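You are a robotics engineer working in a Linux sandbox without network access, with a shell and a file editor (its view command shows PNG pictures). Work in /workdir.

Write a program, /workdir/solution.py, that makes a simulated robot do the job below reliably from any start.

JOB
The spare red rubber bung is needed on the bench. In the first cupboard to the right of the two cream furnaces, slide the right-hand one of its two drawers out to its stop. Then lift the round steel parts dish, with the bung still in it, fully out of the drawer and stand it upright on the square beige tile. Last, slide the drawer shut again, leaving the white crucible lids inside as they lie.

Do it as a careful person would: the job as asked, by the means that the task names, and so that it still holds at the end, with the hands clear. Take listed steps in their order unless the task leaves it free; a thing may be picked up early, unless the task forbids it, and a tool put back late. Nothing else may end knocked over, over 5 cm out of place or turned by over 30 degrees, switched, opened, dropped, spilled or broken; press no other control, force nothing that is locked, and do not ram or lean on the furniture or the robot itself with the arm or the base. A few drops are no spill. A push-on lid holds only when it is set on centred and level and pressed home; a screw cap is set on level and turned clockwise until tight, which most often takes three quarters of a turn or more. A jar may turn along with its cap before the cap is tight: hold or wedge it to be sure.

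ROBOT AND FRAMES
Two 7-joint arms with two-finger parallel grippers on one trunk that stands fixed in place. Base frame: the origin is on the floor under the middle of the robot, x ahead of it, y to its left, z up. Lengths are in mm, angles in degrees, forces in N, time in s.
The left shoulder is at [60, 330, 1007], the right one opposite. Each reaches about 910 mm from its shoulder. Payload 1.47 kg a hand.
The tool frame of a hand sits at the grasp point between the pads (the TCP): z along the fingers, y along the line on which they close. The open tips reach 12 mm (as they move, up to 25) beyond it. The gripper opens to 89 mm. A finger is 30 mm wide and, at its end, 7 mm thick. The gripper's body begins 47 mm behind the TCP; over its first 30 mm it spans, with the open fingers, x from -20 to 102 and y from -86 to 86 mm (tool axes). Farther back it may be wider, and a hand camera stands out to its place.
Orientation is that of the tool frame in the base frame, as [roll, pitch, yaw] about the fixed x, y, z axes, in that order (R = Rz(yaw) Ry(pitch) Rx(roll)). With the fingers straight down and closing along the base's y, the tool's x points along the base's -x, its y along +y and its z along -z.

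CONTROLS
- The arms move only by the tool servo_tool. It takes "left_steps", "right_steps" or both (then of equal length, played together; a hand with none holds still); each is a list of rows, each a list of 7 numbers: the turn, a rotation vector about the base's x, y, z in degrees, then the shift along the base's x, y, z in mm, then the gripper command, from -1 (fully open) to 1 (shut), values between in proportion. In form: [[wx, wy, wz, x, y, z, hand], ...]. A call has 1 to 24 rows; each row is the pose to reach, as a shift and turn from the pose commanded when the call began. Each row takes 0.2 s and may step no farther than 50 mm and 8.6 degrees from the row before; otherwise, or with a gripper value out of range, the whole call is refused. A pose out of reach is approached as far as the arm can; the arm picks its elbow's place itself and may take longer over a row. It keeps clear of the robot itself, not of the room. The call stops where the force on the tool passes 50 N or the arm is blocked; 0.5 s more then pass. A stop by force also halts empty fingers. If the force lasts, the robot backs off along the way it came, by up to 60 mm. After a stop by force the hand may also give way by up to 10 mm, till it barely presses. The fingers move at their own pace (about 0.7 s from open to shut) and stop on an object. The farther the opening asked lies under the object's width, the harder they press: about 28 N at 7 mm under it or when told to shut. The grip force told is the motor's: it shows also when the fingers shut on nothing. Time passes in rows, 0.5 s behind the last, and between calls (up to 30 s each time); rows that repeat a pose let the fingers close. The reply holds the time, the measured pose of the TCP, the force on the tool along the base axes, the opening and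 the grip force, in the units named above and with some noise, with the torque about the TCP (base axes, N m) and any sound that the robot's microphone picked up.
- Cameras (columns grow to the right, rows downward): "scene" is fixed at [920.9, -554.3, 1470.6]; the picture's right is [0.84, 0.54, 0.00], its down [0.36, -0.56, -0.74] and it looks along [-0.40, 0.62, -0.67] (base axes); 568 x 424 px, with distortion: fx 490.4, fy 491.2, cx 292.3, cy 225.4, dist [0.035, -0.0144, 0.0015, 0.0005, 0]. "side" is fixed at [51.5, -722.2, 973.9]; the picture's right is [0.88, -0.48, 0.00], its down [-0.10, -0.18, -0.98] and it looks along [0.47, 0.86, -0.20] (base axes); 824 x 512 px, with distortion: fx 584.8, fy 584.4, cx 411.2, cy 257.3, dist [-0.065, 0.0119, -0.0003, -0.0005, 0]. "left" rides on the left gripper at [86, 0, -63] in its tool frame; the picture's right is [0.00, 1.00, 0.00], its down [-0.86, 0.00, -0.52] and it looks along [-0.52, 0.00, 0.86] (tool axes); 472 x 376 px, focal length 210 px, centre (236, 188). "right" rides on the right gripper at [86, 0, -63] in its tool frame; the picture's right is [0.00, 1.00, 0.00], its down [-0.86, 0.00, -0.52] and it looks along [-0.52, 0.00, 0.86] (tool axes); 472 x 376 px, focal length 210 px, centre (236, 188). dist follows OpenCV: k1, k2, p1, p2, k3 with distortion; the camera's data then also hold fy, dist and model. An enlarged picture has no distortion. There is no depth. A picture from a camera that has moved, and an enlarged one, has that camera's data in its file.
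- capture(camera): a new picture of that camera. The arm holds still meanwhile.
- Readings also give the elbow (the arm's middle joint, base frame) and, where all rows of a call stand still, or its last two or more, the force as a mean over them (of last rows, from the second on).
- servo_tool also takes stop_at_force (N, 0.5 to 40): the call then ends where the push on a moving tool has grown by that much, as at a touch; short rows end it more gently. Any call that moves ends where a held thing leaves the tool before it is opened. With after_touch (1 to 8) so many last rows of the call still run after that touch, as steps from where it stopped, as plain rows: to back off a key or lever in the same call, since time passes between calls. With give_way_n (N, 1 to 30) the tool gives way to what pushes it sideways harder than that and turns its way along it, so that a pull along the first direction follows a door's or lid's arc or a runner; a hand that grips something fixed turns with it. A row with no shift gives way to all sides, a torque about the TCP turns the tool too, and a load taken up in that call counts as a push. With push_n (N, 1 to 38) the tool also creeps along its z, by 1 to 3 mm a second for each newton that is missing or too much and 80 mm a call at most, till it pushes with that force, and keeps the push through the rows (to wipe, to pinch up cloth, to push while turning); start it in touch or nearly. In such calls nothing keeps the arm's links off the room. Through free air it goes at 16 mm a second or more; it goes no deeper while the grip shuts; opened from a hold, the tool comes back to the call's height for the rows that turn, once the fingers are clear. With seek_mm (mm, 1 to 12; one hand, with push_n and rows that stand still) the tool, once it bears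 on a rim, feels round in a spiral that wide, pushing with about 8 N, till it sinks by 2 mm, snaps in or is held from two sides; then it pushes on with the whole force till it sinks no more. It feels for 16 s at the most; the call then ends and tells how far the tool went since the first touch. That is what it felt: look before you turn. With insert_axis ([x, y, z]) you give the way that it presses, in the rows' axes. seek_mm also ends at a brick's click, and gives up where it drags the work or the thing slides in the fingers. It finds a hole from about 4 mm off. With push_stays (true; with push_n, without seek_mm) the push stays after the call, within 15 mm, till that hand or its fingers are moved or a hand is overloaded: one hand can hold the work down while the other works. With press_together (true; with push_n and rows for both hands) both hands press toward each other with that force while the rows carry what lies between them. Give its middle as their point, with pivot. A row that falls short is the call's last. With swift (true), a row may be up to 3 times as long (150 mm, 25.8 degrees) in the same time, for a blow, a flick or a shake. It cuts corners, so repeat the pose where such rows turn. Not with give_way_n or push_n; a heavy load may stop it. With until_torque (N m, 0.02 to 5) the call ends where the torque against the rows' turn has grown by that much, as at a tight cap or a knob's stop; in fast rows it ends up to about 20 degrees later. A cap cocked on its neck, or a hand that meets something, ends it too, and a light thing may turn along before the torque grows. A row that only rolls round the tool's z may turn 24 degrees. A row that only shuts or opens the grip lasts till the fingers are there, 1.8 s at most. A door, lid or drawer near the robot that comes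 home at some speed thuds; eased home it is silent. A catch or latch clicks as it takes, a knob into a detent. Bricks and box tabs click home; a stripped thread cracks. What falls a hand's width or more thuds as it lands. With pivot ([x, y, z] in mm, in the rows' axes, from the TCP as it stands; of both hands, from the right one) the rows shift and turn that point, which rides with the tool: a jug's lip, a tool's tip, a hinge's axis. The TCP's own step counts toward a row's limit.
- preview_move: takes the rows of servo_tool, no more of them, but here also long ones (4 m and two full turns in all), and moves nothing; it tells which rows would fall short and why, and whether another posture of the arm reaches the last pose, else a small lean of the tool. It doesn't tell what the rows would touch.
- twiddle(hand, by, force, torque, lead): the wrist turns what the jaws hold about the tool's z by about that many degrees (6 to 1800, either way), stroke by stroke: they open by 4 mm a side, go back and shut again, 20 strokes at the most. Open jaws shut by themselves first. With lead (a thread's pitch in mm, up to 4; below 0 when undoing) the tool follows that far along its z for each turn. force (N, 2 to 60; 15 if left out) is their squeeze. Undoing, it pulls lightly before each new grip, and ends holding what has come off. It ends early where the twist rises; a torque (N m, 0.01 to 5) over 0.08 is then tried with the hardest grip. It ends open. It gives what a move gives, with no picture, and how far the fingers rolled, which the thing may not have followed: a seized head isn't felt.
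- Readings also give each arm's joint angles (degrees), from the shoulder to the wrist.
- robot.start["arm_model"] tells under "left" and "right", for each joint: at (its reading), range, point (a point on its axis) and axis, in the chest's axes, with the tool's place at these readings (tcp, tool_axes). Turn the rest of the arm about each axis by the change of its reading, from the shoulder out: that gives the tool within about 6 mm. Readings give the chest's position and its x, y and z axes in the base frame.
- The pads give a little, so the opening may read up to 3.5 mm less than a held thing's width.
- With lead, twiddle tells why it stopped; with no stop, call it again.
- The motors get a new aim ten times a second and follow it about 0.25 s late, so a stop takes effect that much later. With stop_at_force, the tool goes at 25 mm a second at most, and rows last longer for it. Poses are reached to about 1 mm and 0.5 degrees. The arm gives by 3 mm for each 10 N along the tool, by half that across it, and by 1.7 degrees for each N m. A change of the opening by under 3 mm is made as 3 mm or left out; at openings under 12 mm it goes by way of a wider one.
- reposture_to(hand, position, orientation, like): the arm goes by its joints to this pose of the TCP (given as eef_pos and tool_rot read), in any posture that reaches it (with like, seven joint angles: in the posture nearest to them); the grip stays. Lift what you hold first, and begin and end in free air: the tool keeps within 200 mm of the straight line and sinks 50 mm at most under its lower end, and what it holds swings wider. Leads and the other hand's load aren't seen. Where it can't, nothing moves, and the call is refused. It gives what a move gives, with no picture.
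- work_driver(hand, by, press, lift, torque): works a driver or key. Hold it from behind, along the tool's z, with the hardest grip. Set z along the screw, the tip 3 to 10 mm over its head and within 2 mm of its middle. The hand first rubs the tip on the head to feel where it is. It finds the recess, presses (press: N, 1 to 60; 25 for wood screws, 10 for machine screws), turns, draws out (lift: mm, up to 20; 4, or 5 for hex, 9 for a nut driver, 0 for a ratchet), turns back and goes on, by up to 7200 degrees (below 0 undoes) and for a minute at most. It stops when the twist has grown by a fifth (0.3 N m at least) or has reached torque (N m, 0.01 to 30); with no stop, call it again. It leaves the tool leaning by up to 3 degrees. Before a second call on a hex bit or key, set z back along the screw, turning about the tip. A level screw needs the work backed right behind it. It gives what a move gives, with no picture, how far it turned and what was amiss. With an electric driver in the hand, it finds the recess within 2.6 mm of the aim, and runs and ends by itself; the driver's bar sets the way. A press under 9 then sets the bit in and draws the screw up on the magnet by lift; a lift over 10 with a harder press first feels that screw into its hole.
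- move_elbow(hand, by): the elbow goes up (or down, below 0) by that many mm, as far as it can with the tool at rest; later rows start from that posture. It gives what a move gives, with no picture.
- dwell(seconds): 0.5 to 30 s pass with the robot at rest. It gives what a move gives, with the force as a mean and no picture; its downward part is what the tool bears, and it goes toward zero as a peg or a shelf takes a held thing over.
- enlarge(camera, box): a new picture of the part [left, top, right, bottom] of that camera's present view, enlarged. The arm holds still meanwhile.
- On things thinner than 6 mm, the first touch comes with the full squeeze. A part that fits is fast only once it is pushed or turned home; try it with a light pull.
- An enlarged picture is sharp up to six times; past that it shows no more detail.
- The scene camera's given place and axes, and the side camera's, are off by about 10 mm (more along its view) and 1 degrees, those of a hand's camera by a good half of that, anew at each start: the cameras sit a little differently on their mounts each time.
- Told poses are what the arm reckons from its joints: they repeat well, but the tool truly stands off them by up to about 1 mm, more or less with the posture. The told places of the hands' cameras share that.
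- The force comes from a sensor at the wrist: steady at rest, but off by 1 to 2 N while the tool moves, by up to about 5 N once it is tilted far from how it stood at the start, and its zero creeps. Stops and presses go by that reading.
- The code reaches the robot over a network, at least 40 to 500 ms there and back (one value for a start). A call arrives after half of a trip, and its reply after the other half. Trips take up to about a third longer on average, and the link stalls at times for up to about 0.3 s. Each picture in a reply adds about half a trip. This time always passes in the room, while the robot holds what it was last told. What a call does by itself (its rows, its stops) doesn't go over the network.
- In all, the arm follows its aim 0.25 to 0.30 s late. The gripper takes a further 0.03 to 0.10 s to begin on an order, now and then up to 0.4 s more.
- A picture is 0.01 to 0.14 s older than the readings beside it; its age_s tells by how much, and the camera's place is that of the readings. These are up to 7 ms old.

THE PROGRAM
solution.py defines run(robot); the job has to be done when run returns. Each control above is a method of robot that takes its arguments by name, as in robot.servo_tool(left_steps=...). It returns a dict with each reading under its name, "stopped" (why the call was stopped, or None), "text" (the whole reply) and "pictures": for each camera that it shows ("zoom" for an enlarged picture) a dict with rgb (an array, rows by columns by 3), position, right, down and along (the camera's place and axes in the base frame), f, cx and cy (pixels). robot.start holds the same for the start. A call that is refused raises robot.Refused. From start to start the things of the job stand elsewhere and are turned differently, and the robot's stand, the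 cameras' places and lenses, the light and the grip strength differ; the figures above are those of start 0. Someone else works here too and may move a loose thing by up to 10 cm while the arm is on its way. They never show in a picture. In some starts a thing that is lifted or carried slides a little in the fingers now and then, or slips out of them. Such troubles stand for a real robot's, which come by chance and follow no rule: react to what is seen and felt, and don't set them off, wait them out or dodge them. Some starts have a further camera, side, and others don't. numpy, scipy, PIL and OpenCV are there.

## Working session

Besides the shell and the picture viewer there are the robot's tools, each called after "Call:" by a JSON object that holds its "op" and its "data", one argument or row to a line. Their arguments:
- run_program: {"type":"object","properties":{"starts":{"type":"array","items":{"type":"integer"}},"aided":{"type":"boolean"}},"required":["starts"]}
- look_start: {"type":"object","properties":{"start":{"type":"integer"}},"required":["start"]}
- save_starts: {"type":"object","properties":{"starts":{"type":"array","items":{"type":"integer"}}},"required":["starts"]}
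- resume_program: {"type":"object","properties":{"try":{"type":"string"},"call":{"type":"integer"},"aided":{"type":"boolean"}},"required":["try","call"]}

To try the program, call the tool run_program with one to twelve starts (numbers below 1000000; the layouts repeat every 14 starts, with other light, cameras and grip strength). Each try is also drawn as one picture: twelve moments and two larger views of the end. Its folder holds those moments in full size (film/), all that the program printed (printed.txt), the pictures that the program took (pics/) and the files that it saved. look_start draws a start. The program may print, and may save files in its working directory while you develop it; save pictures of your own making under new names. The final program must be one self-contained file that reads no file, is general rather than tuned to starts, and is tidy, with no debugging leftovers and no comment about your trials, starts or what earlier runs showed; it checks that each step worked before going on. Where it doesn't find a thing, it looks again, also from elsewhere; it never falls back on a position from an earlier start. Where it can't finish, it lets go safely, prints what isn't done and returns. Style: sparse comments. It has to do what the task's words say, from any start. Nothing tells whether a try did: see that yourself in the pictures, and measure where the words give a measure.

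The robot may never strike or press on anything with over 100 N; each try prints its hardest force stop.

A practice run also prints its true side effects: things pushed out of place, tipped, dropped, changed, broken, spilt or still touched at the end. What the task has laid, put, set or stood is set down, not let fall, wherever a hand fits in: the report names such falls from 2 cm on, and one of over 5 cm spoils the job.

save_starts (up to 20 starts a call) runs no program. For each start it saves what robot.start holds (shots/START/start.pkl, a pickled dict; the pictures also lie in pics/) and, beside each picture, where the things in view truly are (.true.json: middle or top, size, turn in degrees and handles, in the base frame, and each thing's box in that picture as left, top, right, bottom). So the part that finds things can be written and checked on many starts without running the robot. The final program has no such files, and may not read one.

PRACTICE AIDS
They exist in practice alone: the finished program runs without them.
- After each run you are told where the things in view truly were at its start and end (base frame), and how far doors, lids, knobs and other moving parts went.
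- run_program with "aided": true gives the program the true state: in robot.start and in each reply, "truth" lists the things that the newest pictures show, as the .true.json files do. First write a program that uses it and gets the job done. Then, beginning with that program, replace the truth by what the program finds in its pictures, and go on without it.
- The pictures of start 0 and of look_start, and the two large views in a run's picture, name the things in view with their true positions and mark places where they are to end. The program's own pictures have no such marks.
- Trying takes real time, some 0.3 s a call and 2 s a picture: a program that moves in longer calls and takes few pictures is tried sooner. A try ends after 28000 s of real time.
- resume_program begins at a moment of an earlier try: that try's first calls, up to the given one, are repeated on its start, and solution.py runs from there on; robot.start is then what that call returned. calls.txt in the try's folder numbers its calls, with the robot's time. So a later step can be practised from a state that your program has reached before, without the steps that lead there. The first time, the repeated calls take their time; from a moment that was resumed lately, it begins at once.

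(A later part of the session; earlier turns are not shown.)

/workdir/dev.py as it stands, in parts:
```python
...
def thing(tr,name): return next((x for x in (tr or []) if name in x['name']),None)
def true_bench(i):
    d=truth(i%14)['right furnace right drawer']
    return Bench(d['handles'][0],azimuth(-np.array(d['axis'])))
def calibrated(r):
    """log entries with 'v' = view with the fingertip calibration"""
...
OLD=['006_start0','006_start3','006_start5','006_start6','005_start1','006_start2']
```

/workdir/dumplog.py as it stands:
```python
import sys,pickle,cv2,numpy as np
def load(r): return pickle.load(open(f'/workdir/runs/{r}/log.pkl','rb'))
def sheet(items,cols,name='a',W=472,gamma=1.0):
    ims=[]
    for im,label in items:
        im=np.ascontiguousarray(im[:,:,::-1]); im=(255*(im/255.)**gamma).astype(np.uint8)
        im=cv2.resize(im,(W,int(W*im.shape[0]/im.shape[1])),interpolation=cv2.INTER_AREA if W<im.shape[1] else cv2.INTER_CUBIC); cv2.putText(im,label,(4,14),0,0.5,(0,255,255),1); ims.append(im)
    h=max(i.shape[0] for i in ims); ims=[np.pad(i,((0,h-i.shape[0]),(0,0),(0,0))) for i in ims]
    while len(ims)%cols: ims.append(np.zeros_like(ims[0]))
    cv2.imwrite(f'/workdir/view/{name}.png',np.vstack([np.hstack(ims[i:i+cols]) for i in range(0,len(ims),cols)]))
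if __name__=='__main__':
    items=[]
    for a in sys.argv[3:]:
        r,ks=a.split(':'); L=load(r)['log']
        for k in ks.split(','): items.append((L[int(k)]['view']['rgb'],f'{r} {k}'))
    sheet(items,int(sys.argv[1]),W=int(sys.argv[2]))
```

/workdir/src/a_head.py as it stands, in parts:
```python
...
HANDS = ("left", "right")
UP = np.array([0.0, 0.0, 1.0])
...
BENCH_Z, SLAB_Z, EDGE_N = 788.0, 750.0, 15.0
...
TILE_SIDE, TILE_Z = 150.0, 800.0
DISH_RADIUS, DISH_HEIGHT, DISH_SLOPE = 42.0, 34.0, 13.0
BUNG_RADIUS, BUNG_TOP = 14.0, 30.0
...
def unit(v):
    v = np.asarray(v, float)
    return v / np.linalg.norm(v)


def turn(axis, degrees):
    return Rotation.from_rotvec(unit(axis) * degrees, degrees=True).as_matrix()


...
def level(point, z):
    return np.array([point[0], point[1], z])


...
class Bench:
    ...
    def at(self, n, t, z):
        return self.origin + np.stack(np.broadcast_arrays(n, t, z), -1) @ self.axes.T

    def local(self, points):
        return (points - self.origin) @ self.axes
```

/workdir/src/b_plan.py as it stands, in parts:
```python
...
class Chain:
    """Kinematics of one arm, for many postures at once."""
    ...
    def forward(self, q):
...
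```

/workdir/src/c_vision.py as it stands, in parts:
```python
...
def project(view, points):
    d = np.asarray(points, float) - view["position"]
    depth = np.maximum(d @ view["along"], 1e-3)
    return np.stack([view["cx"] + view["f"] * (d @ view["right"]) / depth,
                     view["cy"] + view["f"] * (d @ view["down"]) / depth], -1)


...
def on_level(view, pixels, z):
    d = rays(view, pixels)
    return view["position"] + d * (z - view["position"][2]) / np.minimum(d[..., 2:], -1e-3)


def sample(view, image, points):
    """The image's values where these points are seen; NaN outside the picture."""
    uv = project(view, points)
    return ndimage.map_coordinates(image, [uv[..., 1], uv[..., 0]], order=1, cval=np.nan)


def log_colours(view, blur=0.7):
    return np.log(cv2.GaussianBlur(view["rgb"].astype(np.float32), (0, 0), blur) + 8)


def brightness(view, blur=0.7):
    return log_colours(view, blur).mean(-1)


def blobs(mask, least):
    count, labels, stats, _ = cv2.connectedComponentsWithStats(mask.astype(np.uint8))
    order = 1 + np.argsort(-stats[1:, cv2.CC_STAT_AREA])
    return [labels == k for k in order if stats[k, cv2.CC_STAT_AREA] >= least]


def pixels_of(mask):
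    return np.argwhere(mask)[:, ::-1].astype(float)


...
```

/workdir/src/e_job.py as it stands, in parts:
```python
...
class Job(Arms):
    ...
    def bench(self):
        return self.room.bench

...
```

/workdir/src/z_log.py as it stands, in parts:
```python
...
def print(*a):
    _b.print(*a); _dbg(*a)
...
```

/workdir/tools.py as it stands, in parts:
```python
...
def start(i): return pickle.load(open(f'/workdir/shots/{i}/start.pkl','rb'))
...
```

View /workdir/view/a.png

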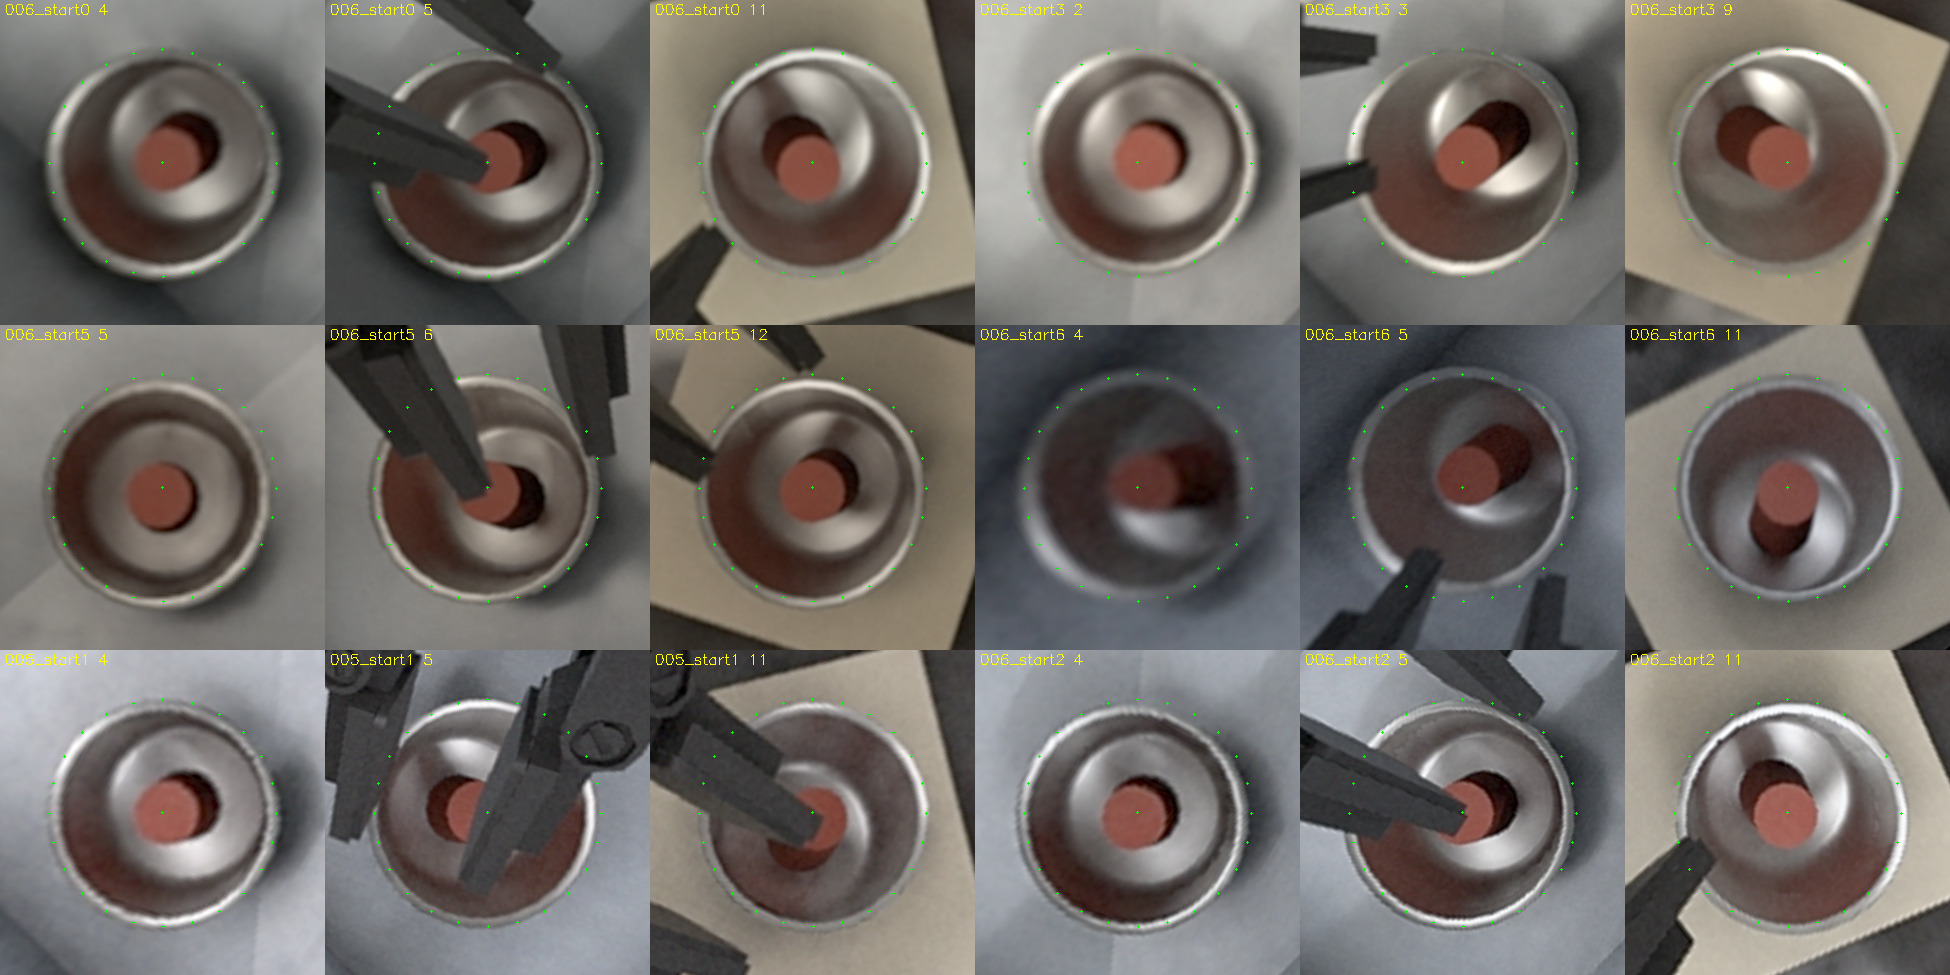

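```bash
cd /workdir && python3 - <<'E'
s=open('/workdir/src/c_vision.py').read()
s+='''

def grid(*spans):
    """Every combination of values from -reach to reach, for each (reach, step)."""
    axes = [np.arange(-reach, reach + 1e-6, step) for reach, step in spans]
    return np.stack(np.meshgrid(*axes), -1).reshape(-1, len(spans))


def find_bung(view):
    """The pixels of the bung's lit face, or None."""
    colours = log_colours(view, 1.0)
    hue = colours[..., 0] - colours[..., 1]
    hue -= np.median(hue)
    red = np.where(hue > 0.35, hue * np.exp(colours[..., 0]), 0)
    peak = ndimage.minimum_filter(red, 4).max()
    found = blobs(red > 0.7 * peak, 25) if peak > 15 else []
    return pixels_of(found[0]) if found else None


def rim_score(view, light, centres, axes):
    """How well the dish's bright rim shows on circles with these centres and axes."""
    angle = np.radians(np.arange(0, 360, 6))
    spokes = np.column_stack([np.cos(angle), np.sin(angle), 0 * angle]) @ np.swapaxes(axes, -1, -2)
    inner, rim, outer = (sample(view, light, centres[:, None] + (DISH_RADIUS + d) * spokes) for d in (-5, -1.7, 1.8))
    return np.nan_to_num(0.7 * np.tanh((rim - inner) / 0.2) + 0.3 * np.tanh((rim - outer) / 0.2)).mean(1)


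def find_dish(view, z):
    """The foot of the dish that stands at height z round the bung, and how clear its rim is."""
    bung = find_bung(view)
    if bung is None:
        return None, 0.0
    light = brightness(view, 0.6)
    centre = level(on_level(view, bung, z + BUNG_TOP).mean(0), z + DISH_HEIGHT - 1)
    for span in ((27, 1.0), (1, 0.2)):
        centres = centre + np.pad(grid(span, span), ((0, 0), (0, 1)))
        score = rim_score(view, light, centres, np.eye(3))
        centre = centres[score.argmax()]
    return level(centre, z), score.max()


def find_tile(view, bench, near, reach):
    """The tile's frame within reach of a point, and the share of its edge that shows."""
    step = 2.0
    half = int(TILE_SIDE / 2 / step)
    span = np.arange(-reach - TILE_SIDE, reach + TILE_SIDE, step)
    light = brightness(view)
    best = None, 0.0
    for yaw in np.arange(0, 90, 2.0):
        frame = Bench(near, yaw)
        points = frame.at(span[:, None], span, TILE_Z)
        plan = sample(view, light, points)
        plan[bench.local(points)[..., 0] < EDGE_N + 5] = np.nan
        score = 0
        for axis in (0, 1):
            rise = np.roll(plan, -2, axis) - np.roll(plan, 2, axis)
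            skew = np.abs(np.roll(plan, -2, 1 - axis) - np.roll(plan, 2, 1 - axis))
            for sign in (1, -1):
                edge = np.tanh(np.fmax(sign * rise - 2 * skew - 0.05, 0) / 0.3)
                score = score + np.roll(ndimage.uniform_filter1d(edge, 2 * half, 1 - axis), sign * half, axis) / 4
        score[np.hypot(span[:, None], span) > reach] = 0
        peak = np.unravel_index(score.argmax(), score.shape)
        if score[peak] > best[1]:
            best = Bench(points[peak], yaw), score[peak]
    return best
'''
open('/workdir/src/c_vision.py','w').write(s)
E
cat > /tmp/c6.py <<'E'
import sys; sys.path.insert(0,'/workdir')
from dev import *
E=[]
for r in OLD:
    L=calibrated(r); ks=[k for k,e in enumerate(L) if 'find_dish' in e['who'][0]]; mv=[k for k,e in enumerate(L) if 'move_dish' in e['who'][0]]
    tb=true_bench(int(r.split('start')[1]))
    for k in ks+mv[-1:]:
        e=L[k]; d=thing(e['truth'],'dish'); c=np.array(d['centre'])-[0,0,17]
        t0=time.time(); p,sc=find_dish(e['v'],c[2]); R=e['v']['tool'][1]
        xa=unit(level(R[:,0],0)); ya=np.cross(xa,UP)
        print(r,k,'dish err (cam x,y)',None if p is None else np.array([(p-c)@xa,(p-c)@ya]),'%.2f'%sc,'others',[round(find_dish(e['v'],c[2]+dz)[1],2) for dz in (-12,-4,4,12)],'%.2fs'%((time.time()-t0)/5))
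        if k!=ks[0]: E.append([(p-c)@xa,(p-c)@ya])
    for k in mv[-3:]+[0,1]:
        e=L[k]; d=thing(e['truth'],'tile')
        if d is None: continue
        c=np.array(d['centre']); t0=time.time(); f,sc=find_tile(e['v'],tb,c+[41,-33,0],130)
        print('     tile',k,None if f is None else (f.origin-c)[:2],'%.2f'%sc,'%.2fs'%(time.time()-t0))
print(np.mean(E,0),np.std(E,0))
E
python3 /tmp/c6.py
```

```text
006_start0 4 dish err (cam x,y) [0.  0.1] 0.86 others [np.float32(0.59), np.float32(0.85), np.float32(0.86), np.float32(0.67)] 0.03s
006_start0 5 dish err (cam x,y) [-0.6  1.9] 0.81 others [np.float32(0.43), np.float32(0.78), np.float32(0.75), np.float32(0.26)] 0.03s
006_start0 11 dish err (cam x,y) [0.1 1.9] 0.83 others [np.float32(0.43), np.float32(0.74), np.float32(0.83), np.float32(0.55)] 0.03s
     tile 9 [3.2 2.9] 0.61 0.20s
     tile 10 [3.2 2.9] 0.64 0.19s
     tile 11 [1.2 2.4] 0.82 0.21s
     tile 0 [-21.6  -5.3] 0.36 0.19s
     tile 1 [-1.2 -4.4] 0.69 0.20s
006_start3 2 dish err (cam x,y) [ 0.9 -1.7] 0.82 others [np.float32(0.65), np.float32(0.81), np.float32(0.8), np.float32(0.58)] 0.03s
006_start3 3 dish err (cam x,y) [-0.8 -0.3] 0.76 others [np.float32(0.36), np.float32(0.66), np.float32(0.68), np.float32(0.36)] 0.03s
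006_start3 9 dish err (cam x,y) [ 0.6 -0.5] 0.80 others [np.float32(0.32), np.float32(0.69), np.float32(0.77), np.float32(0.38)] 0.03s
     tile 7 [-1.   3.6] 0.66 0.19s
     tile 8 [-4.3  0.5] 0.60 0.19s
     tile 9 [-1.7  1.7] 0.88 0.20s
     tile 0 [-84.3 -67.7] 0.13 0.19s
     tile 1 [-86.2  -7.2] 0.04 0.19s
006_start5 5 dish err (cam x,y) [2.1 2.1] 0.78 others [np.float32(0.66), np.float32(0.78), np.float32(0.77), np.float32(0.65)] 0.03s
006_start5 6 dish err (cam x,y) [-0.2  2.3] 0.82 others [np.float32(0.45), np.float32(0.79), np.float32(0.67), np.float32(0.43)] 0.03s
006_start5 12 dish err (cam x,y) [0.9 2.4] 0.83 others [np.float32(0.53), np.float32(0.79), np.float32(0.79), np.float32(0.45)] 0.03s
     tile 10 [-0.2 -2.5] 0.51 0.19s
     tile 11 [-1.  -0.4] 0.64 0.18s
     tile 12 [ 2.8 -1.7] 0.75 0.20s
     tile 0 [-2.9  2.5] 0.60 0.20s
     tile 1 [-4.8  7.1] 0.55 0.21s
006_start6 4 dish err (cam x,y) [-0.1 -0.1] 0.79 others [np.float32(0.56), np.float32(0.73), np.float32(0.79), np.float32(0.63)] 0.03s
006_start6 5 dish err (cam x,y) [ 1.8 -1.1] 0.90 others [np.float32(0.37), np.float32(0.83), np.float32(0.6), np.float32(0.32)] 0.03s
006_start6 11 dish err (cam x,y) [ 0.9 -1.4] 0.82 others [np.float32(0.47), np.float32(0.87), np.float32(0.57), np.float32(0.44)] 0.03s
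     tile 9 [-0.  -2.7] 0.62 0.19s
     tile 10 [2.  1.4] 0.62 0.19s
     tile 11 [-1.  -0.9] 0.91 0.19s
     tile 0 [ 8.4 19.9] 0.28 0.19s
     tile 1 [ 7.3 13.3] 0.20 0.21s
005_start1 4 dish err (cam x,y) [-0.   0.7] 0.86 others [np.float32(0.68), np.float32(0.84), np.float32(0.85), np.float32(0.68)] 0.03s
005_start1 5 dish err (cam x,y) [1.3 1.6] 0.62 others [np.float32(0.31), np.float32(0.58), np.float32(0.59), np.float32(0.45)] 0.03s
005_start1 11 dish err (cam x,y) [1.4 0.4] 0.68 others [np.float32(0.33), np.float32(0.53), np.float32(0.69), np.float32(0.45)] 0.03s
     tile 9 [-1.2 -4.4] 0.48 0.19s
     tile 10 [1.2 2.4] 0.71 0.19s
     tile 11 [-1.3 -1.4] 0.78 0.20s
     tile 0 [-25.8   4.4] 0.10 0.18s
     tile 1 [-8.5  7.6] 0.52 0.21s
006_start2 4 dish err (cam x,y) [-0.8  3.2] 0.86 others [np.float32(0.66), np.float32(0.85), np.float32(0.85), np.float32(0.72)] 0.03s
006_start2 5 dish err (cam x,y) [-1.   1.1] 0.84 others [np.float32(0.47), np.float32(0.8), np.float32(0.75), np.float32(0.49)] 0.03s
006_start2 11 dish err (cam x,y) [-0.6  3.6] 0.74 others [np.float32(0.49), np.float32(0.6), np.float32(0.74), np.float32(0.64)] 0.03s
     tile 9 [2.2 0.1] 0.52 0.21s
     tile 10 [2.2 0.1] 0.63 0.19s
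     tile 11 [-1.5 -1.6] 0.84 0.21s
     tile 0 [-26.  -10.3] 0.32 0.21s
     tile 1 [-0.4  1.1] 0.78 0.25s
[0.3 1. ] [0.9 1.5]
```

```bash
cd /workdir && python3 - <<'E'
from dev import *
for i in (0,3,6,12):
    s=start(i)
    for h in HANDS:
        c=Chain(s,h); q=np.array([s[h+'_joint angles']]); p,R=c.forward(q)[:2]; q2=q
        for k in range(5): q2=c.step(q2,p,turn(UP,20)@R)
        print(i,h,q[0],(q2-q)[0], true_bench(i).local(c.shoulder), true_bench(i).local(p[0]))
print(c.range.T)
E
cat runs/006_start12/debug.txt | cut -c1-200 | tail -42; sed -n 1,200p runs/006_start0/debug.txt | cut -c1-170 | tail -62
```

```text
0 left [  46.2  -11.4  -31.4  122.7   -6.4   67.1 -162.2] [-2.   0.2  1.8  0.   0.4 -0.  19.6] [-206.4  626.5 1007. ] [ 21.7 268.4 994.7]
0 right [  65.8  -21.3  -36.7  119.7  -12.9   78.  -146.3] [  3.6  -1.   -2.7  -0.1  -1.5   0.3 -18.7] [-673.2  159.9 1007. ] [-310.     6.2 1050.9]
3 left [-47.4 -29.3  17.3 123.4   8.4  84.9 147. ] [-4.3 -0.7  3.1 -0.1  1.7  0.3 18.2] [-405.9  176.7 1007.1] [ -92.8   57.4 1085.8]
3 right [  33.6   11.5    8.9   92.6   -1.8   76.  -137.3] [ -1.4   0.1   1.6  -0.   -0.3   0.  -19.8] [-872.7 -289.9 1007.1] [-337.2 -322.8 1029.7]
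6 left [  35.    10.3    6.4   90.    -1.2   79.7 -138.5] [ 1.2 -0.  -1.4 -0.   0.2  0.  19.8] [-873.5  260.8 1007.1] [-344.1  300.9 1054.7]
6 right [-58.7 -22.   21.  117.5   7.8  83.2 139.9] [  3.4   0.5  -2.7   0.   -1.1  -0.1 -18.9] [-406.6 -205.7 1007.1] [ -41.8 -124.7 1086.2]
12 left [ 106.   -33.8  -84.6  107.   -34.4   79.  -149.9] [-0.9  4.7 -1.9  0.4  4.4 -2.4 16.8] [-522.1  265.9 1007. ] [ -39.   230.4 1003. ]
12 right [  43.   -13.6   -4.5  115.2   -1.1   78.5 -141.3] [  2.   -0.1  -1.8   0.   -0.5  -0.  -19.6] [-522.1 -394.1 1007. ] [-199.3 -143.1 1064. ]
[[-175. -116. -175.   -3. -175.  -95. -175.]
 [ 175.  118.  175.  181.  175.  178.  175.]]
  PIC 1 ['_survey', 'run', 'run'] [('tile', [739.0, 183.0, 794.0], 0)]
  PLAN right 24 -> 24 gap 146 margin 34 q [  44.  -20.   -2.  121.   -1.   78. -138.]
  10.1 r 2  [342.0, -79.4, 1059.7] F [0.0, 0.3, 0.2] w 88.8 0.0 q [  44  -20   -2  122   -1   78 -138]   
  PIC 2 ['_survey', 'run', 'run'] [('tile', [739.0, 183.0, 794.0], 0)]
  PLAN right 21 -> 18 gap 118 margin 37 q [  -0.  -43.  -41.  127.  -27.   89. -110.]
  15.5 r 16  [225.6, -615.2, 1060.3] F [-0.3, 0.1, 0.0] w 88.8 0.0 q [   0  -43  -41  127  -27   89 -110]   
  PLAN left 120 -> 32 gap 31 margin 27 q [  76.   44.  -22.  133. -125.   29.  -83.]
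  19.1 l 13  [461.3, 64.3, 800.0] F [0.0, 0.1, -0.5] w 42.3 0.0 q [  89   21  -52  137 -108   14 -122]   
  21.0 l 5  [511.1, 63.6, 668.6] F [-0.2, -0.3, 0.1] w 42.3 0.0 q [  64   46  -28  118 -134   18  -89]   
  PIC 3 ['_find_bar', 'take_handle', 'open_drawer'] [('tile', [739.0, 183.0, 794.0], 0)]
  22.9 l 2  [550.1, 63.9, 629.7] F [-0.3, 0.4, -0.4] w 42.3 0.1 q [  58   55  -25  108 -134   17  -89]   
  PIC 4 ['_find_bar', 'take_handle', 'open_drawer'] [('tile', [739.0, 183.0, 794.0], 0)]
  26.0 l 9 {'stop_at_force': 6} [582.0, 64.1, 598.4] F [-0.2, -0.5, 0.0] w 42.3 0.0 q [  54   63  -24   98 -135   15  -89]   
  27.5 l 1  [582.4, 64.6, 598.6] F [0.6, 1.7, 1.0] w 21.6 27.8 q [  53   63  -24   98 -136   16  -88]   
held True
  28.7 l 2  [582.0, 64.6, 598.6] F [5.3, 1.1, -0.2] w 21.6 27.8 q [  53   63  -24   98 -135   16  -89]   
  30.1 l 3  [580.8, 64.8, 598.8] F [12.0, -0.6, -0.3] w 21.6 28.2 q [  54   62  -24   99 -135   16  -88]   
  32.0 l 5  [572.3, 64.5, 598.6] F [11.9, -0.3, 0.0] w 21.6 27.3 q [  54   62  -23  101 -136   17  -88]   
  33.8 l 5  [557.5, 64.6, 598.7] F [3.9, 0.8, -0.3] w 21.6 28.1 q [  56   60  -23  103 -135   18  -87]   
  37.5 l 14 {'give_way_n': 8} [422.9, 64.6, 599.0] F [4.3, 0.7, 0.4] w 21.6 28.5 q [  68   52  -19  125 -129   31  -82]   
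drag 3.6999999999999997
  39.1 l 1  [422.8, 64.7, 598.9] F [0.4, 0.1, -0.4] w 42.0 0.0 q [  68   52  -19  125 -129   31  -82]   
  40.6 l 3  [385.0, 64.4, 633.8] F [0.2, -0.1, 0.0] w 42.0 0.1 q [  73   43  -19  134 -124   32  -85]   
  PLAN left 180 -> 26 gap 40 margin 33 q [  89.   31.  -48.  127. -141.  -37.  -78.]
  44.5 l 13  [384.6, 64.3, 779.5] F [0.0, 0.1, -0.1] w 47.9 0.0 q [  62    9  -13  148 -107   32  -20]   
  48.1 l 14  [473.2, 64.4, 780.5] F [-0.7, 0.1, 0.0] w 47.9 0.1 q [  56   52  -41   83 -143  -58  -84]   
  49.4 l 2  [474.0, 63.5, 718.2] F [-0.1, 0.4, -0.5] w 47.9 0.2 q [  53   58  -37   83 -140  -52  -86]   
  52.0 l 9 {'stop_at_force': 6} [473.2, 63.6, 677.5] F [-0.1, 0.7, 0.0] w 47.9 0.0 q [  52   62  -35   82 -138  -49  -86]   
  53.4 l 1  [471.2, 63.5, 677.5] F [-3.3, 0.3, 1.5] w 16.0 27.8 q [  52   62  -35   82 -138  -49  -86]   
held True
  58.1 l 19 {'give_way_n': 8} [290.1, 63.7, 677.7] F [2.7, -1.0, -0.4] w 16.0 27.7 q [  70   40  -30  123 -137  -27  -84]   
  62.5 l 18 {'stop_at_force': 13.7} [267.7, 63.5, 677.6] F [-0.2, 0.2, 0.0] w 16.0 28.2 q [  72   38  -29  127 -136  -25  -82] the force on the tool changed by as much as was asked; the c  
stop True 363.0
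  64.0 l 1  [267.9, 63.5, 677.6] F [0.0, -0.2, 0.2] w 47.6 0.1 q [  72   38  -29  126 -136  -26  -82]   
  65.7 l 4  [267.3, 64.4, 757.8] F [-0.7, -0.1, -0.7] w 47.6 0.1 q [  84   29  -42  127 -147  -35  -72]   
  PLAN left 36 -> 20 gap 54 margin 30 q [  78.   50.  -64.  100. -130.  -64.   -3.]
  69.2 l 13  [267.0, 64.5, 779.8] F [-0.1, 0.3, -0.3] w 88.8 0.0 q [ 105   40  -70  130 -126  -48    9]   
  71.0 l 5  [414.2, 63.7, 826.5] F [-0.3, 0.1, -0.4] w 88.8 0.0 q [  77   50  -64  100 -131  -64   -3]   
  PIC 5 ['_find_dish', 'move_dish', 'run'] [('dish', [336.0, -25.0, 554.0], 0), ('tile', [739.0, 183.0, 794.0], 0), ('bung', [335.0, -25.0, 554.0], 0)]
DISH [117. -89. 537.]
  PLAN left 324 -> 12 gap 36 margin 19 q [  67.   46.  -45.   83. -138.  -76.  -56.]
  PLAN left 84 -> 0 
  55.0 l 19 {'give_way_n': 8} [444.3, -172.9, 677.8] F [2.5, 1.7, 0.2] w 16.0 27.9 q [58 56 -7 83  8 41  3]   
  59.8 l 19 {'stop_at_force': 12.899137802864844} [426.8, -190.2, 678.3] F [0.2, 0.2, 0.0] w 16.0 28.4 q [60 56 -7 82  8 42  6] the force on the tool changed by as much a
stop True 362.5336467143429
  61.1 l 1  [426.9, -190.2, 678.3] F [0.1, -0.3, 0.1] w 47.6 0.1 q [60 56 -6 82  8 42  5]   
  62.8 l 4  [426.6, -190.4, 758.4] F [0.4, -0.6, 0.3] w 48.0 0.1 q [60 47 -7 84  7 49  6]   
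  PLAN left 36 -> 30 gap 101 margin 53 q [ 47.  45. -12.  75.  10.  60.   4.]
  64.4 l 1  [426.5, -190.3, 779.4] F [0.3, 0.0, -0.2] w 88.8 0.0 q [60 45 -7 84  6 52  6]   
  66.3 l 6  [569.6, -80.0, 826.8] F [-0.4, -0.6, -0.2] w 88.8 0.0 q [ 46  45 -11  76   9  60   4]   
  PIC 4 ['_find_dish', 'move_dish', 'run'] [('dish', [536.0, -207.0, 554.0], 0), ('tile', [810.0, 414.0, 794.0], 0), ('bung', [535.0, -208.0, 554.0], 0)]
DISH [112.9 -89.8 537. ]
  PLAN left 324 -> 28 gap 39 margin 43 q [50. 34. -6. 95. 19. 24.  3.]
  PLAN left 196 -> 163 gap 39 margin 43 q [ 17.  47. -30.  87.  30.  25.  24.]
LEAN -25
  69.4 l 1  [570.5, -80.4, 860.0] F [0.3, -0.7, -0.3] w 22.0 0.0 q [ 46  43 -11  73   8  64   5]   
  71.0 l 4  [550.7, -170.3, 860.5] F [0.1, -0.1, -0.1] w 22.0 0.0 q [50 36 -6 96 21 22  1]   
  73.3 l 7  [550.6, -171.1, 646.4] F [-0.3, -0.2, 0.0] w 22.0 0.1 q [44 64  4 86 24  3 -5]   
  PIC 5 ['_find_dish', 'move_dish', 'run'] [('dish', [536.0, -207.0, 554.0], 0), ('tile', [810.0, 414.0, 794.0], 0), ('bung', [535.0, -208.0, 554.0], 0)]
  74.7 l 2  [553.1, -166.9, 608.2] F [-0.2, 0.0, 0.2] w 22.0 0.1 q [42 70  6 82 23  1 -7]   
  76.8 l 7 {'stop_at_force': 4} [550.8, -170.6, 576.0] F [0.1, 0.0, -0.2] w 22.0 0.1 q [43 75  6 77 22  1 -6]   
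  77.9 l 1  [551.3, -171.3, 577.3] F [0.4, -0.4, 1.8] w 8.0 28.2 q [42 75  6 77 22  0 -7]   
width 8.0
  PIC 6 ['move_dish', 'run', 'run'] [('dish', [539.0, -208.0, 554.0], 1), ('tile', [810.0, 414.0, 794.0], 0), ('bung', [538.0, -209.0, 554.0], 1)]
  79.5 l 3  [550.8, -170.3, 595.3] F [0.3, 0.4, -0.7] w 7.6 27.7 q [43 72  6 80 23  1 -6]   
  PIC 7 ['move_dish', 'run', 'run'] [('dish', [539.0, -207.0, 572.0], 3), ('tile', [810.0, 414.0, 794.0], 0), ('bung', [537.0, -208.0, 572.0], 3)]
  83.0 l 12  [551.8, -171.0, 880.3] F [-0.2, 0.0, -0.5] w 6.8 28.1 q [51 34 -7 95 20 25  3]   
  PIC 8 ['move_dish', 'run', 'run'] [('dish', [543.0, -211.0, 853.0], 12), ('tile', [810.0, 414.0, 794.0], 0), ('bung', [541.0, -212.0, 853.0], 12)]
  87.4 l 13  [665.3, 132.4, 879.3] F [-0.1, 0.3, -0.2] w 4.8 26.2 q [ 41  25 -23 113  24  18  11]   
  91.7 l 13  [778.7, 437.8, 880.1] F [0.0, -0.2, -0.6] w 4.4 26.3 q [ 19  44 -34  86  29  30  25]   
  PIC 9 ['move_dish', 'run', 'run'] [('dish', [817.0, 422.0, 851.0], 20), ('tile', [810.0, 414.0, 794.0], 0), ('bung', [816.0, 418.0, 849.0], 20)]
  94.1 l 3  [778.6, 436.5, 855.0] F [0.3, 0.7, 1.4] w 4.4 26.6 q [ 18  46 -32  87  31  27  24]   
  95.5 l 13 {'stop_at_force': 3} [778.5, 437.1, 853.5] F [-0.1, 0.2, 0.7] w 4.4 26.1 q [ 18  46 -32  87  31  27  24] the force on the tool changed by as much as was asked
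touch True
  PIC 10 ['move_dish', 'run', 'run'] [('dish', [816.0, 420.0, 826.0], 18), ('tile', [810.0, 414.0, 794.0], 0), ('bung', [815.0, 416.0, 824.0], 18)]
  97.1 l 1  [778.6, 437.3, 853.6] F [0.1, 0.2, 0.1] w 22.0 0.0 q [ 18  46 -32  87  31  27  24]   
  98.8 l 4  [774.4, 440.2, 883.6] F [0.0, -0.1, 0.0] w 22.0 0.0 q [ 19  43 -34  88  29  30  24]   
  100.4 l 4  [744.6, 436.3, 943.9] F [0.0, -0.2, 0.2] w 22.0 0.1 q [ 24  33 -39  94  24  33  26]   
  PIC 11 ['move_dish', 'run', 'run'] [('dish', [816.0, 421.0, 817.0], 0), ('tile', [810.0, 414.0, 794.0], 0), ('bung', [816.0, 416.0, 817.0], 0)]
  PLAN left 180 -> 44 gap 48 margin 60 q [ 43.  47.  -9.  84.   9.  49. -14.]
  106.8 l 21  [428.9, -186.7, 781.0] F [0.0, 0.2, -0.3] w 48.0 0.1 q [61 45 -9 84  8 52  5]   
  107.9 l 2  [430.0, -187.7, 719.6] F [0.0, -0.4, 0.3] w 48.0 0.1 q [60 51 -8 83  8 46  5]   
  110.6 l 9 {'stop_at_force': 6} [427.4, -187.0, 676.3] F [-0.3, -0.6, 0.0] w 48.0 0.0 q [60 56 -7 82  8 42  5]   
  111.9 l 1  [426.6, -188.1, 675.9] F [-0.5, -3.8, -0.1] w 16.0 27.8 q [60 56 -7 82  8 42  5]   
held True
  116.8 l 21 {'give_way_n': 8} [569.3, -44.9, 676.0] F [-1.7, -3.0, 0.7] w 16.0 28.3 q [ 41  56  -6  82   8  42 -14]   
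  118.0 l 1  [570.9, -43.7, 676.4] F [0.2, -0.2, -0.1] w 47.6 0.1 q [ 41  56  -6  83   8  42 -13]   
  119.7 l 4  [571.0, -43.3, 755.6] F [0.0, -0.3, 0.1] w 47.6 0.0 q [ 42  47  -7  85   7  49 -13]   
  PLAN left 120 -> 42 gap 31 margin 38 q [ 61.  74. -29.  74. -26.  43.  27.]
  121.0 l 2  [570.6, -43.1, 800.4] F [0.0, -0.4, -0.5] w 41.6 0.0 q [ 42  42  -7  85   6  54 -12]   
  123.1 l 6  [449.8, -166.4, 800.2] F [0.4, 0.1, -0.4] w 41.6 0.1 q [ 80  59 -23  66 -23  75  28]   
  125.0 l 5  [486.3, -129.6, 668.6] F [0.2, -0.2, -0.1] w 41.6 0.0 q [ 75  72 -24  67 -22  61  33]   
  PIC 12 ['_find_bar', 'take_handle', 'shut_drawer'] [('tile', [810.0, 414.0, 794.0], 0)]
  126.5 l 2  [515.7, -101.2, 629.5] F [0.6, -0.1, 0.0] w 42.0 0.0 q [ 72  76 -24  66 -23  56  33]   
  PIC 13 ['_find_bar', 'take_handle', 'shut_drawer'] [('tile', [810.0, 414.0, 794.0], 0)]
  129.5 l 10 {'stop_at_force': 6} [537.9, -78.3, 599.1] F [0.2, 0.5, 0.2] w 42.0 0.2 q [ 69  80 -25  65 -23  53  33]   
  130.9 l 1  [538.1, -78.1, 598.7] F [0.5, 0.1, 1.0] w 21.6 28.2 q [ 69  80 -25  65 -23  53  33]   
held True
  134.6 l 15 {'give_way_n': 8} [644.7, 28.7, 598.5] F [11.6, 1.5, 0.4] w 21.6 28.2 q [ 57  80 -28  68 -27  41  27]   
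  137.3 l 10 {'stop_at_force': 14.899137802864844} [649.0, 33.0, 598.4] F [-6.1, -2.3, 0.8] w 21.6 27.7 q [ 56  80 -28  68 -27  41  26]   
stop False -0.07770542341352105
  139.3 l 1  [649.0, 33.1, 598.4] F [0.5, 0.4, 0.0] w 42.0 0.0 q [ 56  80 -28  68 -27  41  26]   
  141.2 l 5  [602.9, -12.7, 668.6] F [0.3, -0.1, 0.2] w 42.0 0.0 q [ 64  68 -28  77 -27  47  27]   
  PIC 14 ['_find_bar', 'shut_drawer', 'run'] [('tile', [810.0, 414.0, 794.0], 0)]
```

```bash
cd /workdir && cat > /tmp/c7.py <<'E'
import sys; sys.path.insert(0,'/workdir')
from dev import *
from scipy.optimize import minimize
items=[]
for r in OLD:
    L=calibrated(r); mv=[k for k,e in enumerate(L) if 'move_dish' in e['who'][0]][:-1]
    x=None
    for k in mv:
        e=L[k]; v=e['v']; d=thing(e['truth'],'dish'); c=np.array(d['centre']); p,R=v['tool']; light=brightness(v,0.6)
        rng=np.random.default_rng(0)
        x=np.r_[c+[0,0,16],0,0]; sig=np.array([5,5,5,12,12.]); t0=time.time()
        for it in range(12):
            X=x+sig*rng.normal(size=(1500,5)); X[0]=x
            A=Rotation.from_rotvec(np.pad(X[:,3:],((0,0),(0,1))),degrees=True).as_matrix()
            sc=rim_score(v,light,X[:,:3],A); o=np.argsort(-sc)[:40]; x=X[o[0]]; sig=np.maximum(X[o].std(0),sig*0.6)
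        A=A[o[0]]; ya=unit(level(R[:,1],0)); ya*=np.sign(ya@(p-c)); xa=np.cross(ya,UP); F=np.column_stack([xa,ya,UP])
        print(r,k,'w',e['width'],'score %.2f'%sc.max(),'rim centre (tang,out,up)',(x[:3]-p)@F,'axis tilt toward (tang,out)',np.degrees(A[:,2]@F)[:2],'true tilt',d['tilt'],'centre err',x[:3]-16*A[:,2]-c,'%.2fs'%(time.time()-t0))
        im=cv2.resize(v['rgb'][120:360,80:400],None,fx=2,fy=2,interpolation=cv2.INTER_CUBIC); a=np.radians(np.arange(0,360,10))
        for q in project(v,x[:3]+40.3*np.column_stack([np.cos(a),np.sin(a),0*a])@A.T): cv2.circle(im,tuple(((q-[80,120]+0.5)*2).astype(int).tolist()),1,(0,255,0),-1)
        if k in (mv[0],mv[2],mv[3]) and r[-1] in '0316': items.append((im,f'{r} {k}'))
sheet(items,3,W=600,gamma=0.7)
E
python3 /tmp/c7.py
```

```text
006_start0 6 w 8.0 score 0.76 rim centre (tang,out,up) [  7.3 -34.4  -2.7] axis tilt toward (tang,out) [-3.5 -2.8] true tilt 1 centre err [2.4 3.5 5.9] 0.15s
006_start0 7 w 7.6 score 0.75 rim centre (tang,out,up) [  7.5 -35.1  -4.7] axis tilt toward (tang,out) [-5.9 -1.2] true tilt 3 centre err [2.1 1.4 4.6] 0.14s
006_start0 8 w 6.8 score 0.62 rim centre (tang,out,up) [ 15.1 -35.5  -5.4] axis tilt toward (tang,out) [-10.3  -5.8] true tilt 12 centre err [7.1 1.5 7.8] 0.14s
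006_start0 9 w 4.4 score 0.59 rim centre (tang,out,up) [ 16.  -33.3 -14.2] axis tilt toward (tang,out) [-12.3   5.7] true tilt 20 centre err [0.4 4.6 0.8] 0.15s
006_start0 10 w 4.4 score 0.47 rim centre (tang,out,up) [ 16.7 -32.7 -13.2] axis tilt toward (tang,out) [-10.2  10.4] true tilt 18 centre err [1.5 5.5 0.7] 0.15s
006_start3 4 w 6.8 score 0.61 rim centre (tang,out,up) [  2.9 -37.5  -4.9] axis tilt toward (tang,out) [ 0.4 -1.8] true tilt 2 centre err [0.7 0.5 0.5] 0.14s
006_start3 5 w 6.5 score 0.56 rim centre (tang,out,up) [  4.1 -35.8  -4.3] axis tilt toward (tang,out) [-1.3 -3.9] true tilt 4 centre err [2.2 2.7 2.4] 0.14s
006_start3 6 w 6.0 score 0.58 rim centre (tang,out,up) [  2.6 -41.1  -8.3] axis tilt toward (tang,out) [ 0.5 -5.7] true tilt 5 centre err [ 1.5 -2.9 -0.3] 0.14s
006_start3 7 w 5.2 score 0.66 rim centre (tang,out,up) [  0.2 -41.   -9.8] axis tilt toward (tang,out) [-3.5 -4.6] true tilt 6 centre err [ 2.5  0.2 -0.9] 0.14s
006_start3 8 w 5.2 score 0.54 rim centre (tang,out,up) [ 11.4 -33.  -11.2] axis tilt toward (tang,out) [7.3 5.8] true tilt 5 centre err [-4.1  7.5 -2.8] 0.15s
006_start5 7 w 6.9 score 0.77 rim centre (tang,out,up) [  6.4 -41.  -10.5] axis tilt toward (tang,out) [ 1.9 -1.4] true tilt 1 centre err [-3.5 -0.3 -2.3] 0.14s
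006_start5 8 w 6.3 score 0.76 rim centre (tang,out,up) [  6.7 -41.  -11. ] axis tilt toward (tang,out) [ 2.1 -4.9] true tilt 3 centre err [-3.5 -0.2 -1.4] 0.14s
006_start5 9 w 6.3 score 0.68 rim centre (tang,out,up) [  7.  -40.5 -10.4] axis tilt toward (tang,out) [ 0.6 -6.2] true tilt 3 centre err [-2.  -1.7 -0.6] 0.14s
006_start5 10 w 6.3 score 0.76 rim centre (tang,out,up) [  6.9 -41.4 -11.6] axis tilt toward (tang,out) [ 3.2 -4.5] true tilt 3 centre err [-3.1 -2.2 -2.1] 0.13s
006_start5 11 w 6.3 score 0.77 rim centre (tang,out,up) [  7.4 -41.4 -11. ] axis tilt toward (tang,out) [ 2.4 -4. ] true tilt 3 centre err [-2.8 -2.2 -0.9] 0.14s
006_start6 6 w 6.7 score 0.67 rim centre (tang,out,up) [ -1.9 -36.8  -6.7] axis tilt toward (tang,out) [0.1 0.9] true tilt 2 centre err [ 0.8  1.4 -2.2] 0.14s
006_start6 7 w 6.4 score 0.70 rim centre (tang,out,up) [ -6.2 -34.5  -3.4] axis tilt toward (tang,out) [ 1.8 -6.1] true tilt 4 centre err [5.8 5.  3.8] 0.14s
006_start6 8 w 6.4 score 0.70 rim centre (tang,out,up) [ -4.1 -35.2  -4. ] axis tilt toward (tang,out) [ 3.  -5.4] true tilt 4 centre err [4.5 3.2 3.1] 0.14s
006_start6 9 w 6.4 score 0.58 rim centre (tang,out,up) [ -7.2 -32.3  -8.4] axis tilt toward (tang,out) [-3.8  3.5] true tilt 4 centre err [ 1.1 -6.6 -1.8] 0.13s
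006_start6 10 w 6.4 score 0.71 rim centre (tang,out,up) [ -3.2 -35.1  -5. ] axis tilt toward (tang,out) [ 1.7 -2.8] true tilt 4 centre err [ 0.9 -4.   1.2] 0.13s
005_start1 6 w 9.3 score 0.56 rim centre (tang,out,up) [ -8.4 -36.3 -11. ] axis tilt toward (tang,out) [-1.8 15.6] true tilt 1 centre err [-0.1 -0.9 -2. ] 0.14s
005_start1 7 w 9.3 score 0.61 rim centre (tang,out,up) [ -7.4 -36.4 -11.1] axis tilt toward (tang,out) [ 1.9 13.7] true tilt 1 centre err [-1.  -0.7 -2.4] 0.14s
005_start1 8 w 9.3 score 0.62 rim centre (tang,out,up) [ -6.8 -36.   -9. ] axis tilt toward (tang,out) [ 3.7 10.4] true tilt 2 centre err [-2.1 -0.4  1.3] 0.14s
005_start1 9 w 7.8 score 0.69 rim centre (tang,out,up) [ -5.9 -37.6  -9.8] axis tilt toward (tang,out) [4.  2.3] true tilt 3 centre err [-0.3 -3.3  2. ] 0.14s
005_start1 10 w 7.8 score 0.64 rim centre (tang,out,up) [ -5.2 -37.6 -11.8] axis tilt toward (tang,out) [4.8 9.8] true tilt 3 centre err [ 0.4 -1.5  0. ] 0.14s
006_start2 6 w 8.0 score 0.76 rim centre (tang,out,up) [  7.7 -43.7 -13.4] axis tilt toward (tang,out) [4.6 1.3] true tilt 1 centre err [-4.5 -4.7 -4.5] 0.14s
006_start2 7 w 7.6 score 0.76 rim centre (tang,out,up) [  7.1 -35.   -4.5] axis tilt toward (tang,out) [-6.  -1.8] true tilt 3 centre err [2.3 2.7 5.3] 0.14s
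006_start2 8 w 7.6 score 0.69 rim centre (tang,out,up) [  7.2 -34.8  -5.4] axis tilt toward (tang,out) [-5.6 -2. ] true tilt 3 centre err [2.  2.2 5.2] 0.14s
006_start2 9 w 7.6 score 0.69 rim centre (tang,out,up) [  8.1 -43.  -12.8] axis tilt toward (tang,out) [ 2.3 -0.3] true tilt 3 centre err [ 2.9 -5.  -2.6] 0.14s
006_start2 10 w 7.6 score 0.73 rim centre (tang,out,up) [  7.5 -34.6  -3.6] axis tilt toward (tang,out) [-7.2 -1.4] true tilt 3 centre err [-1.2  3.4  6.6] 0.14s
```

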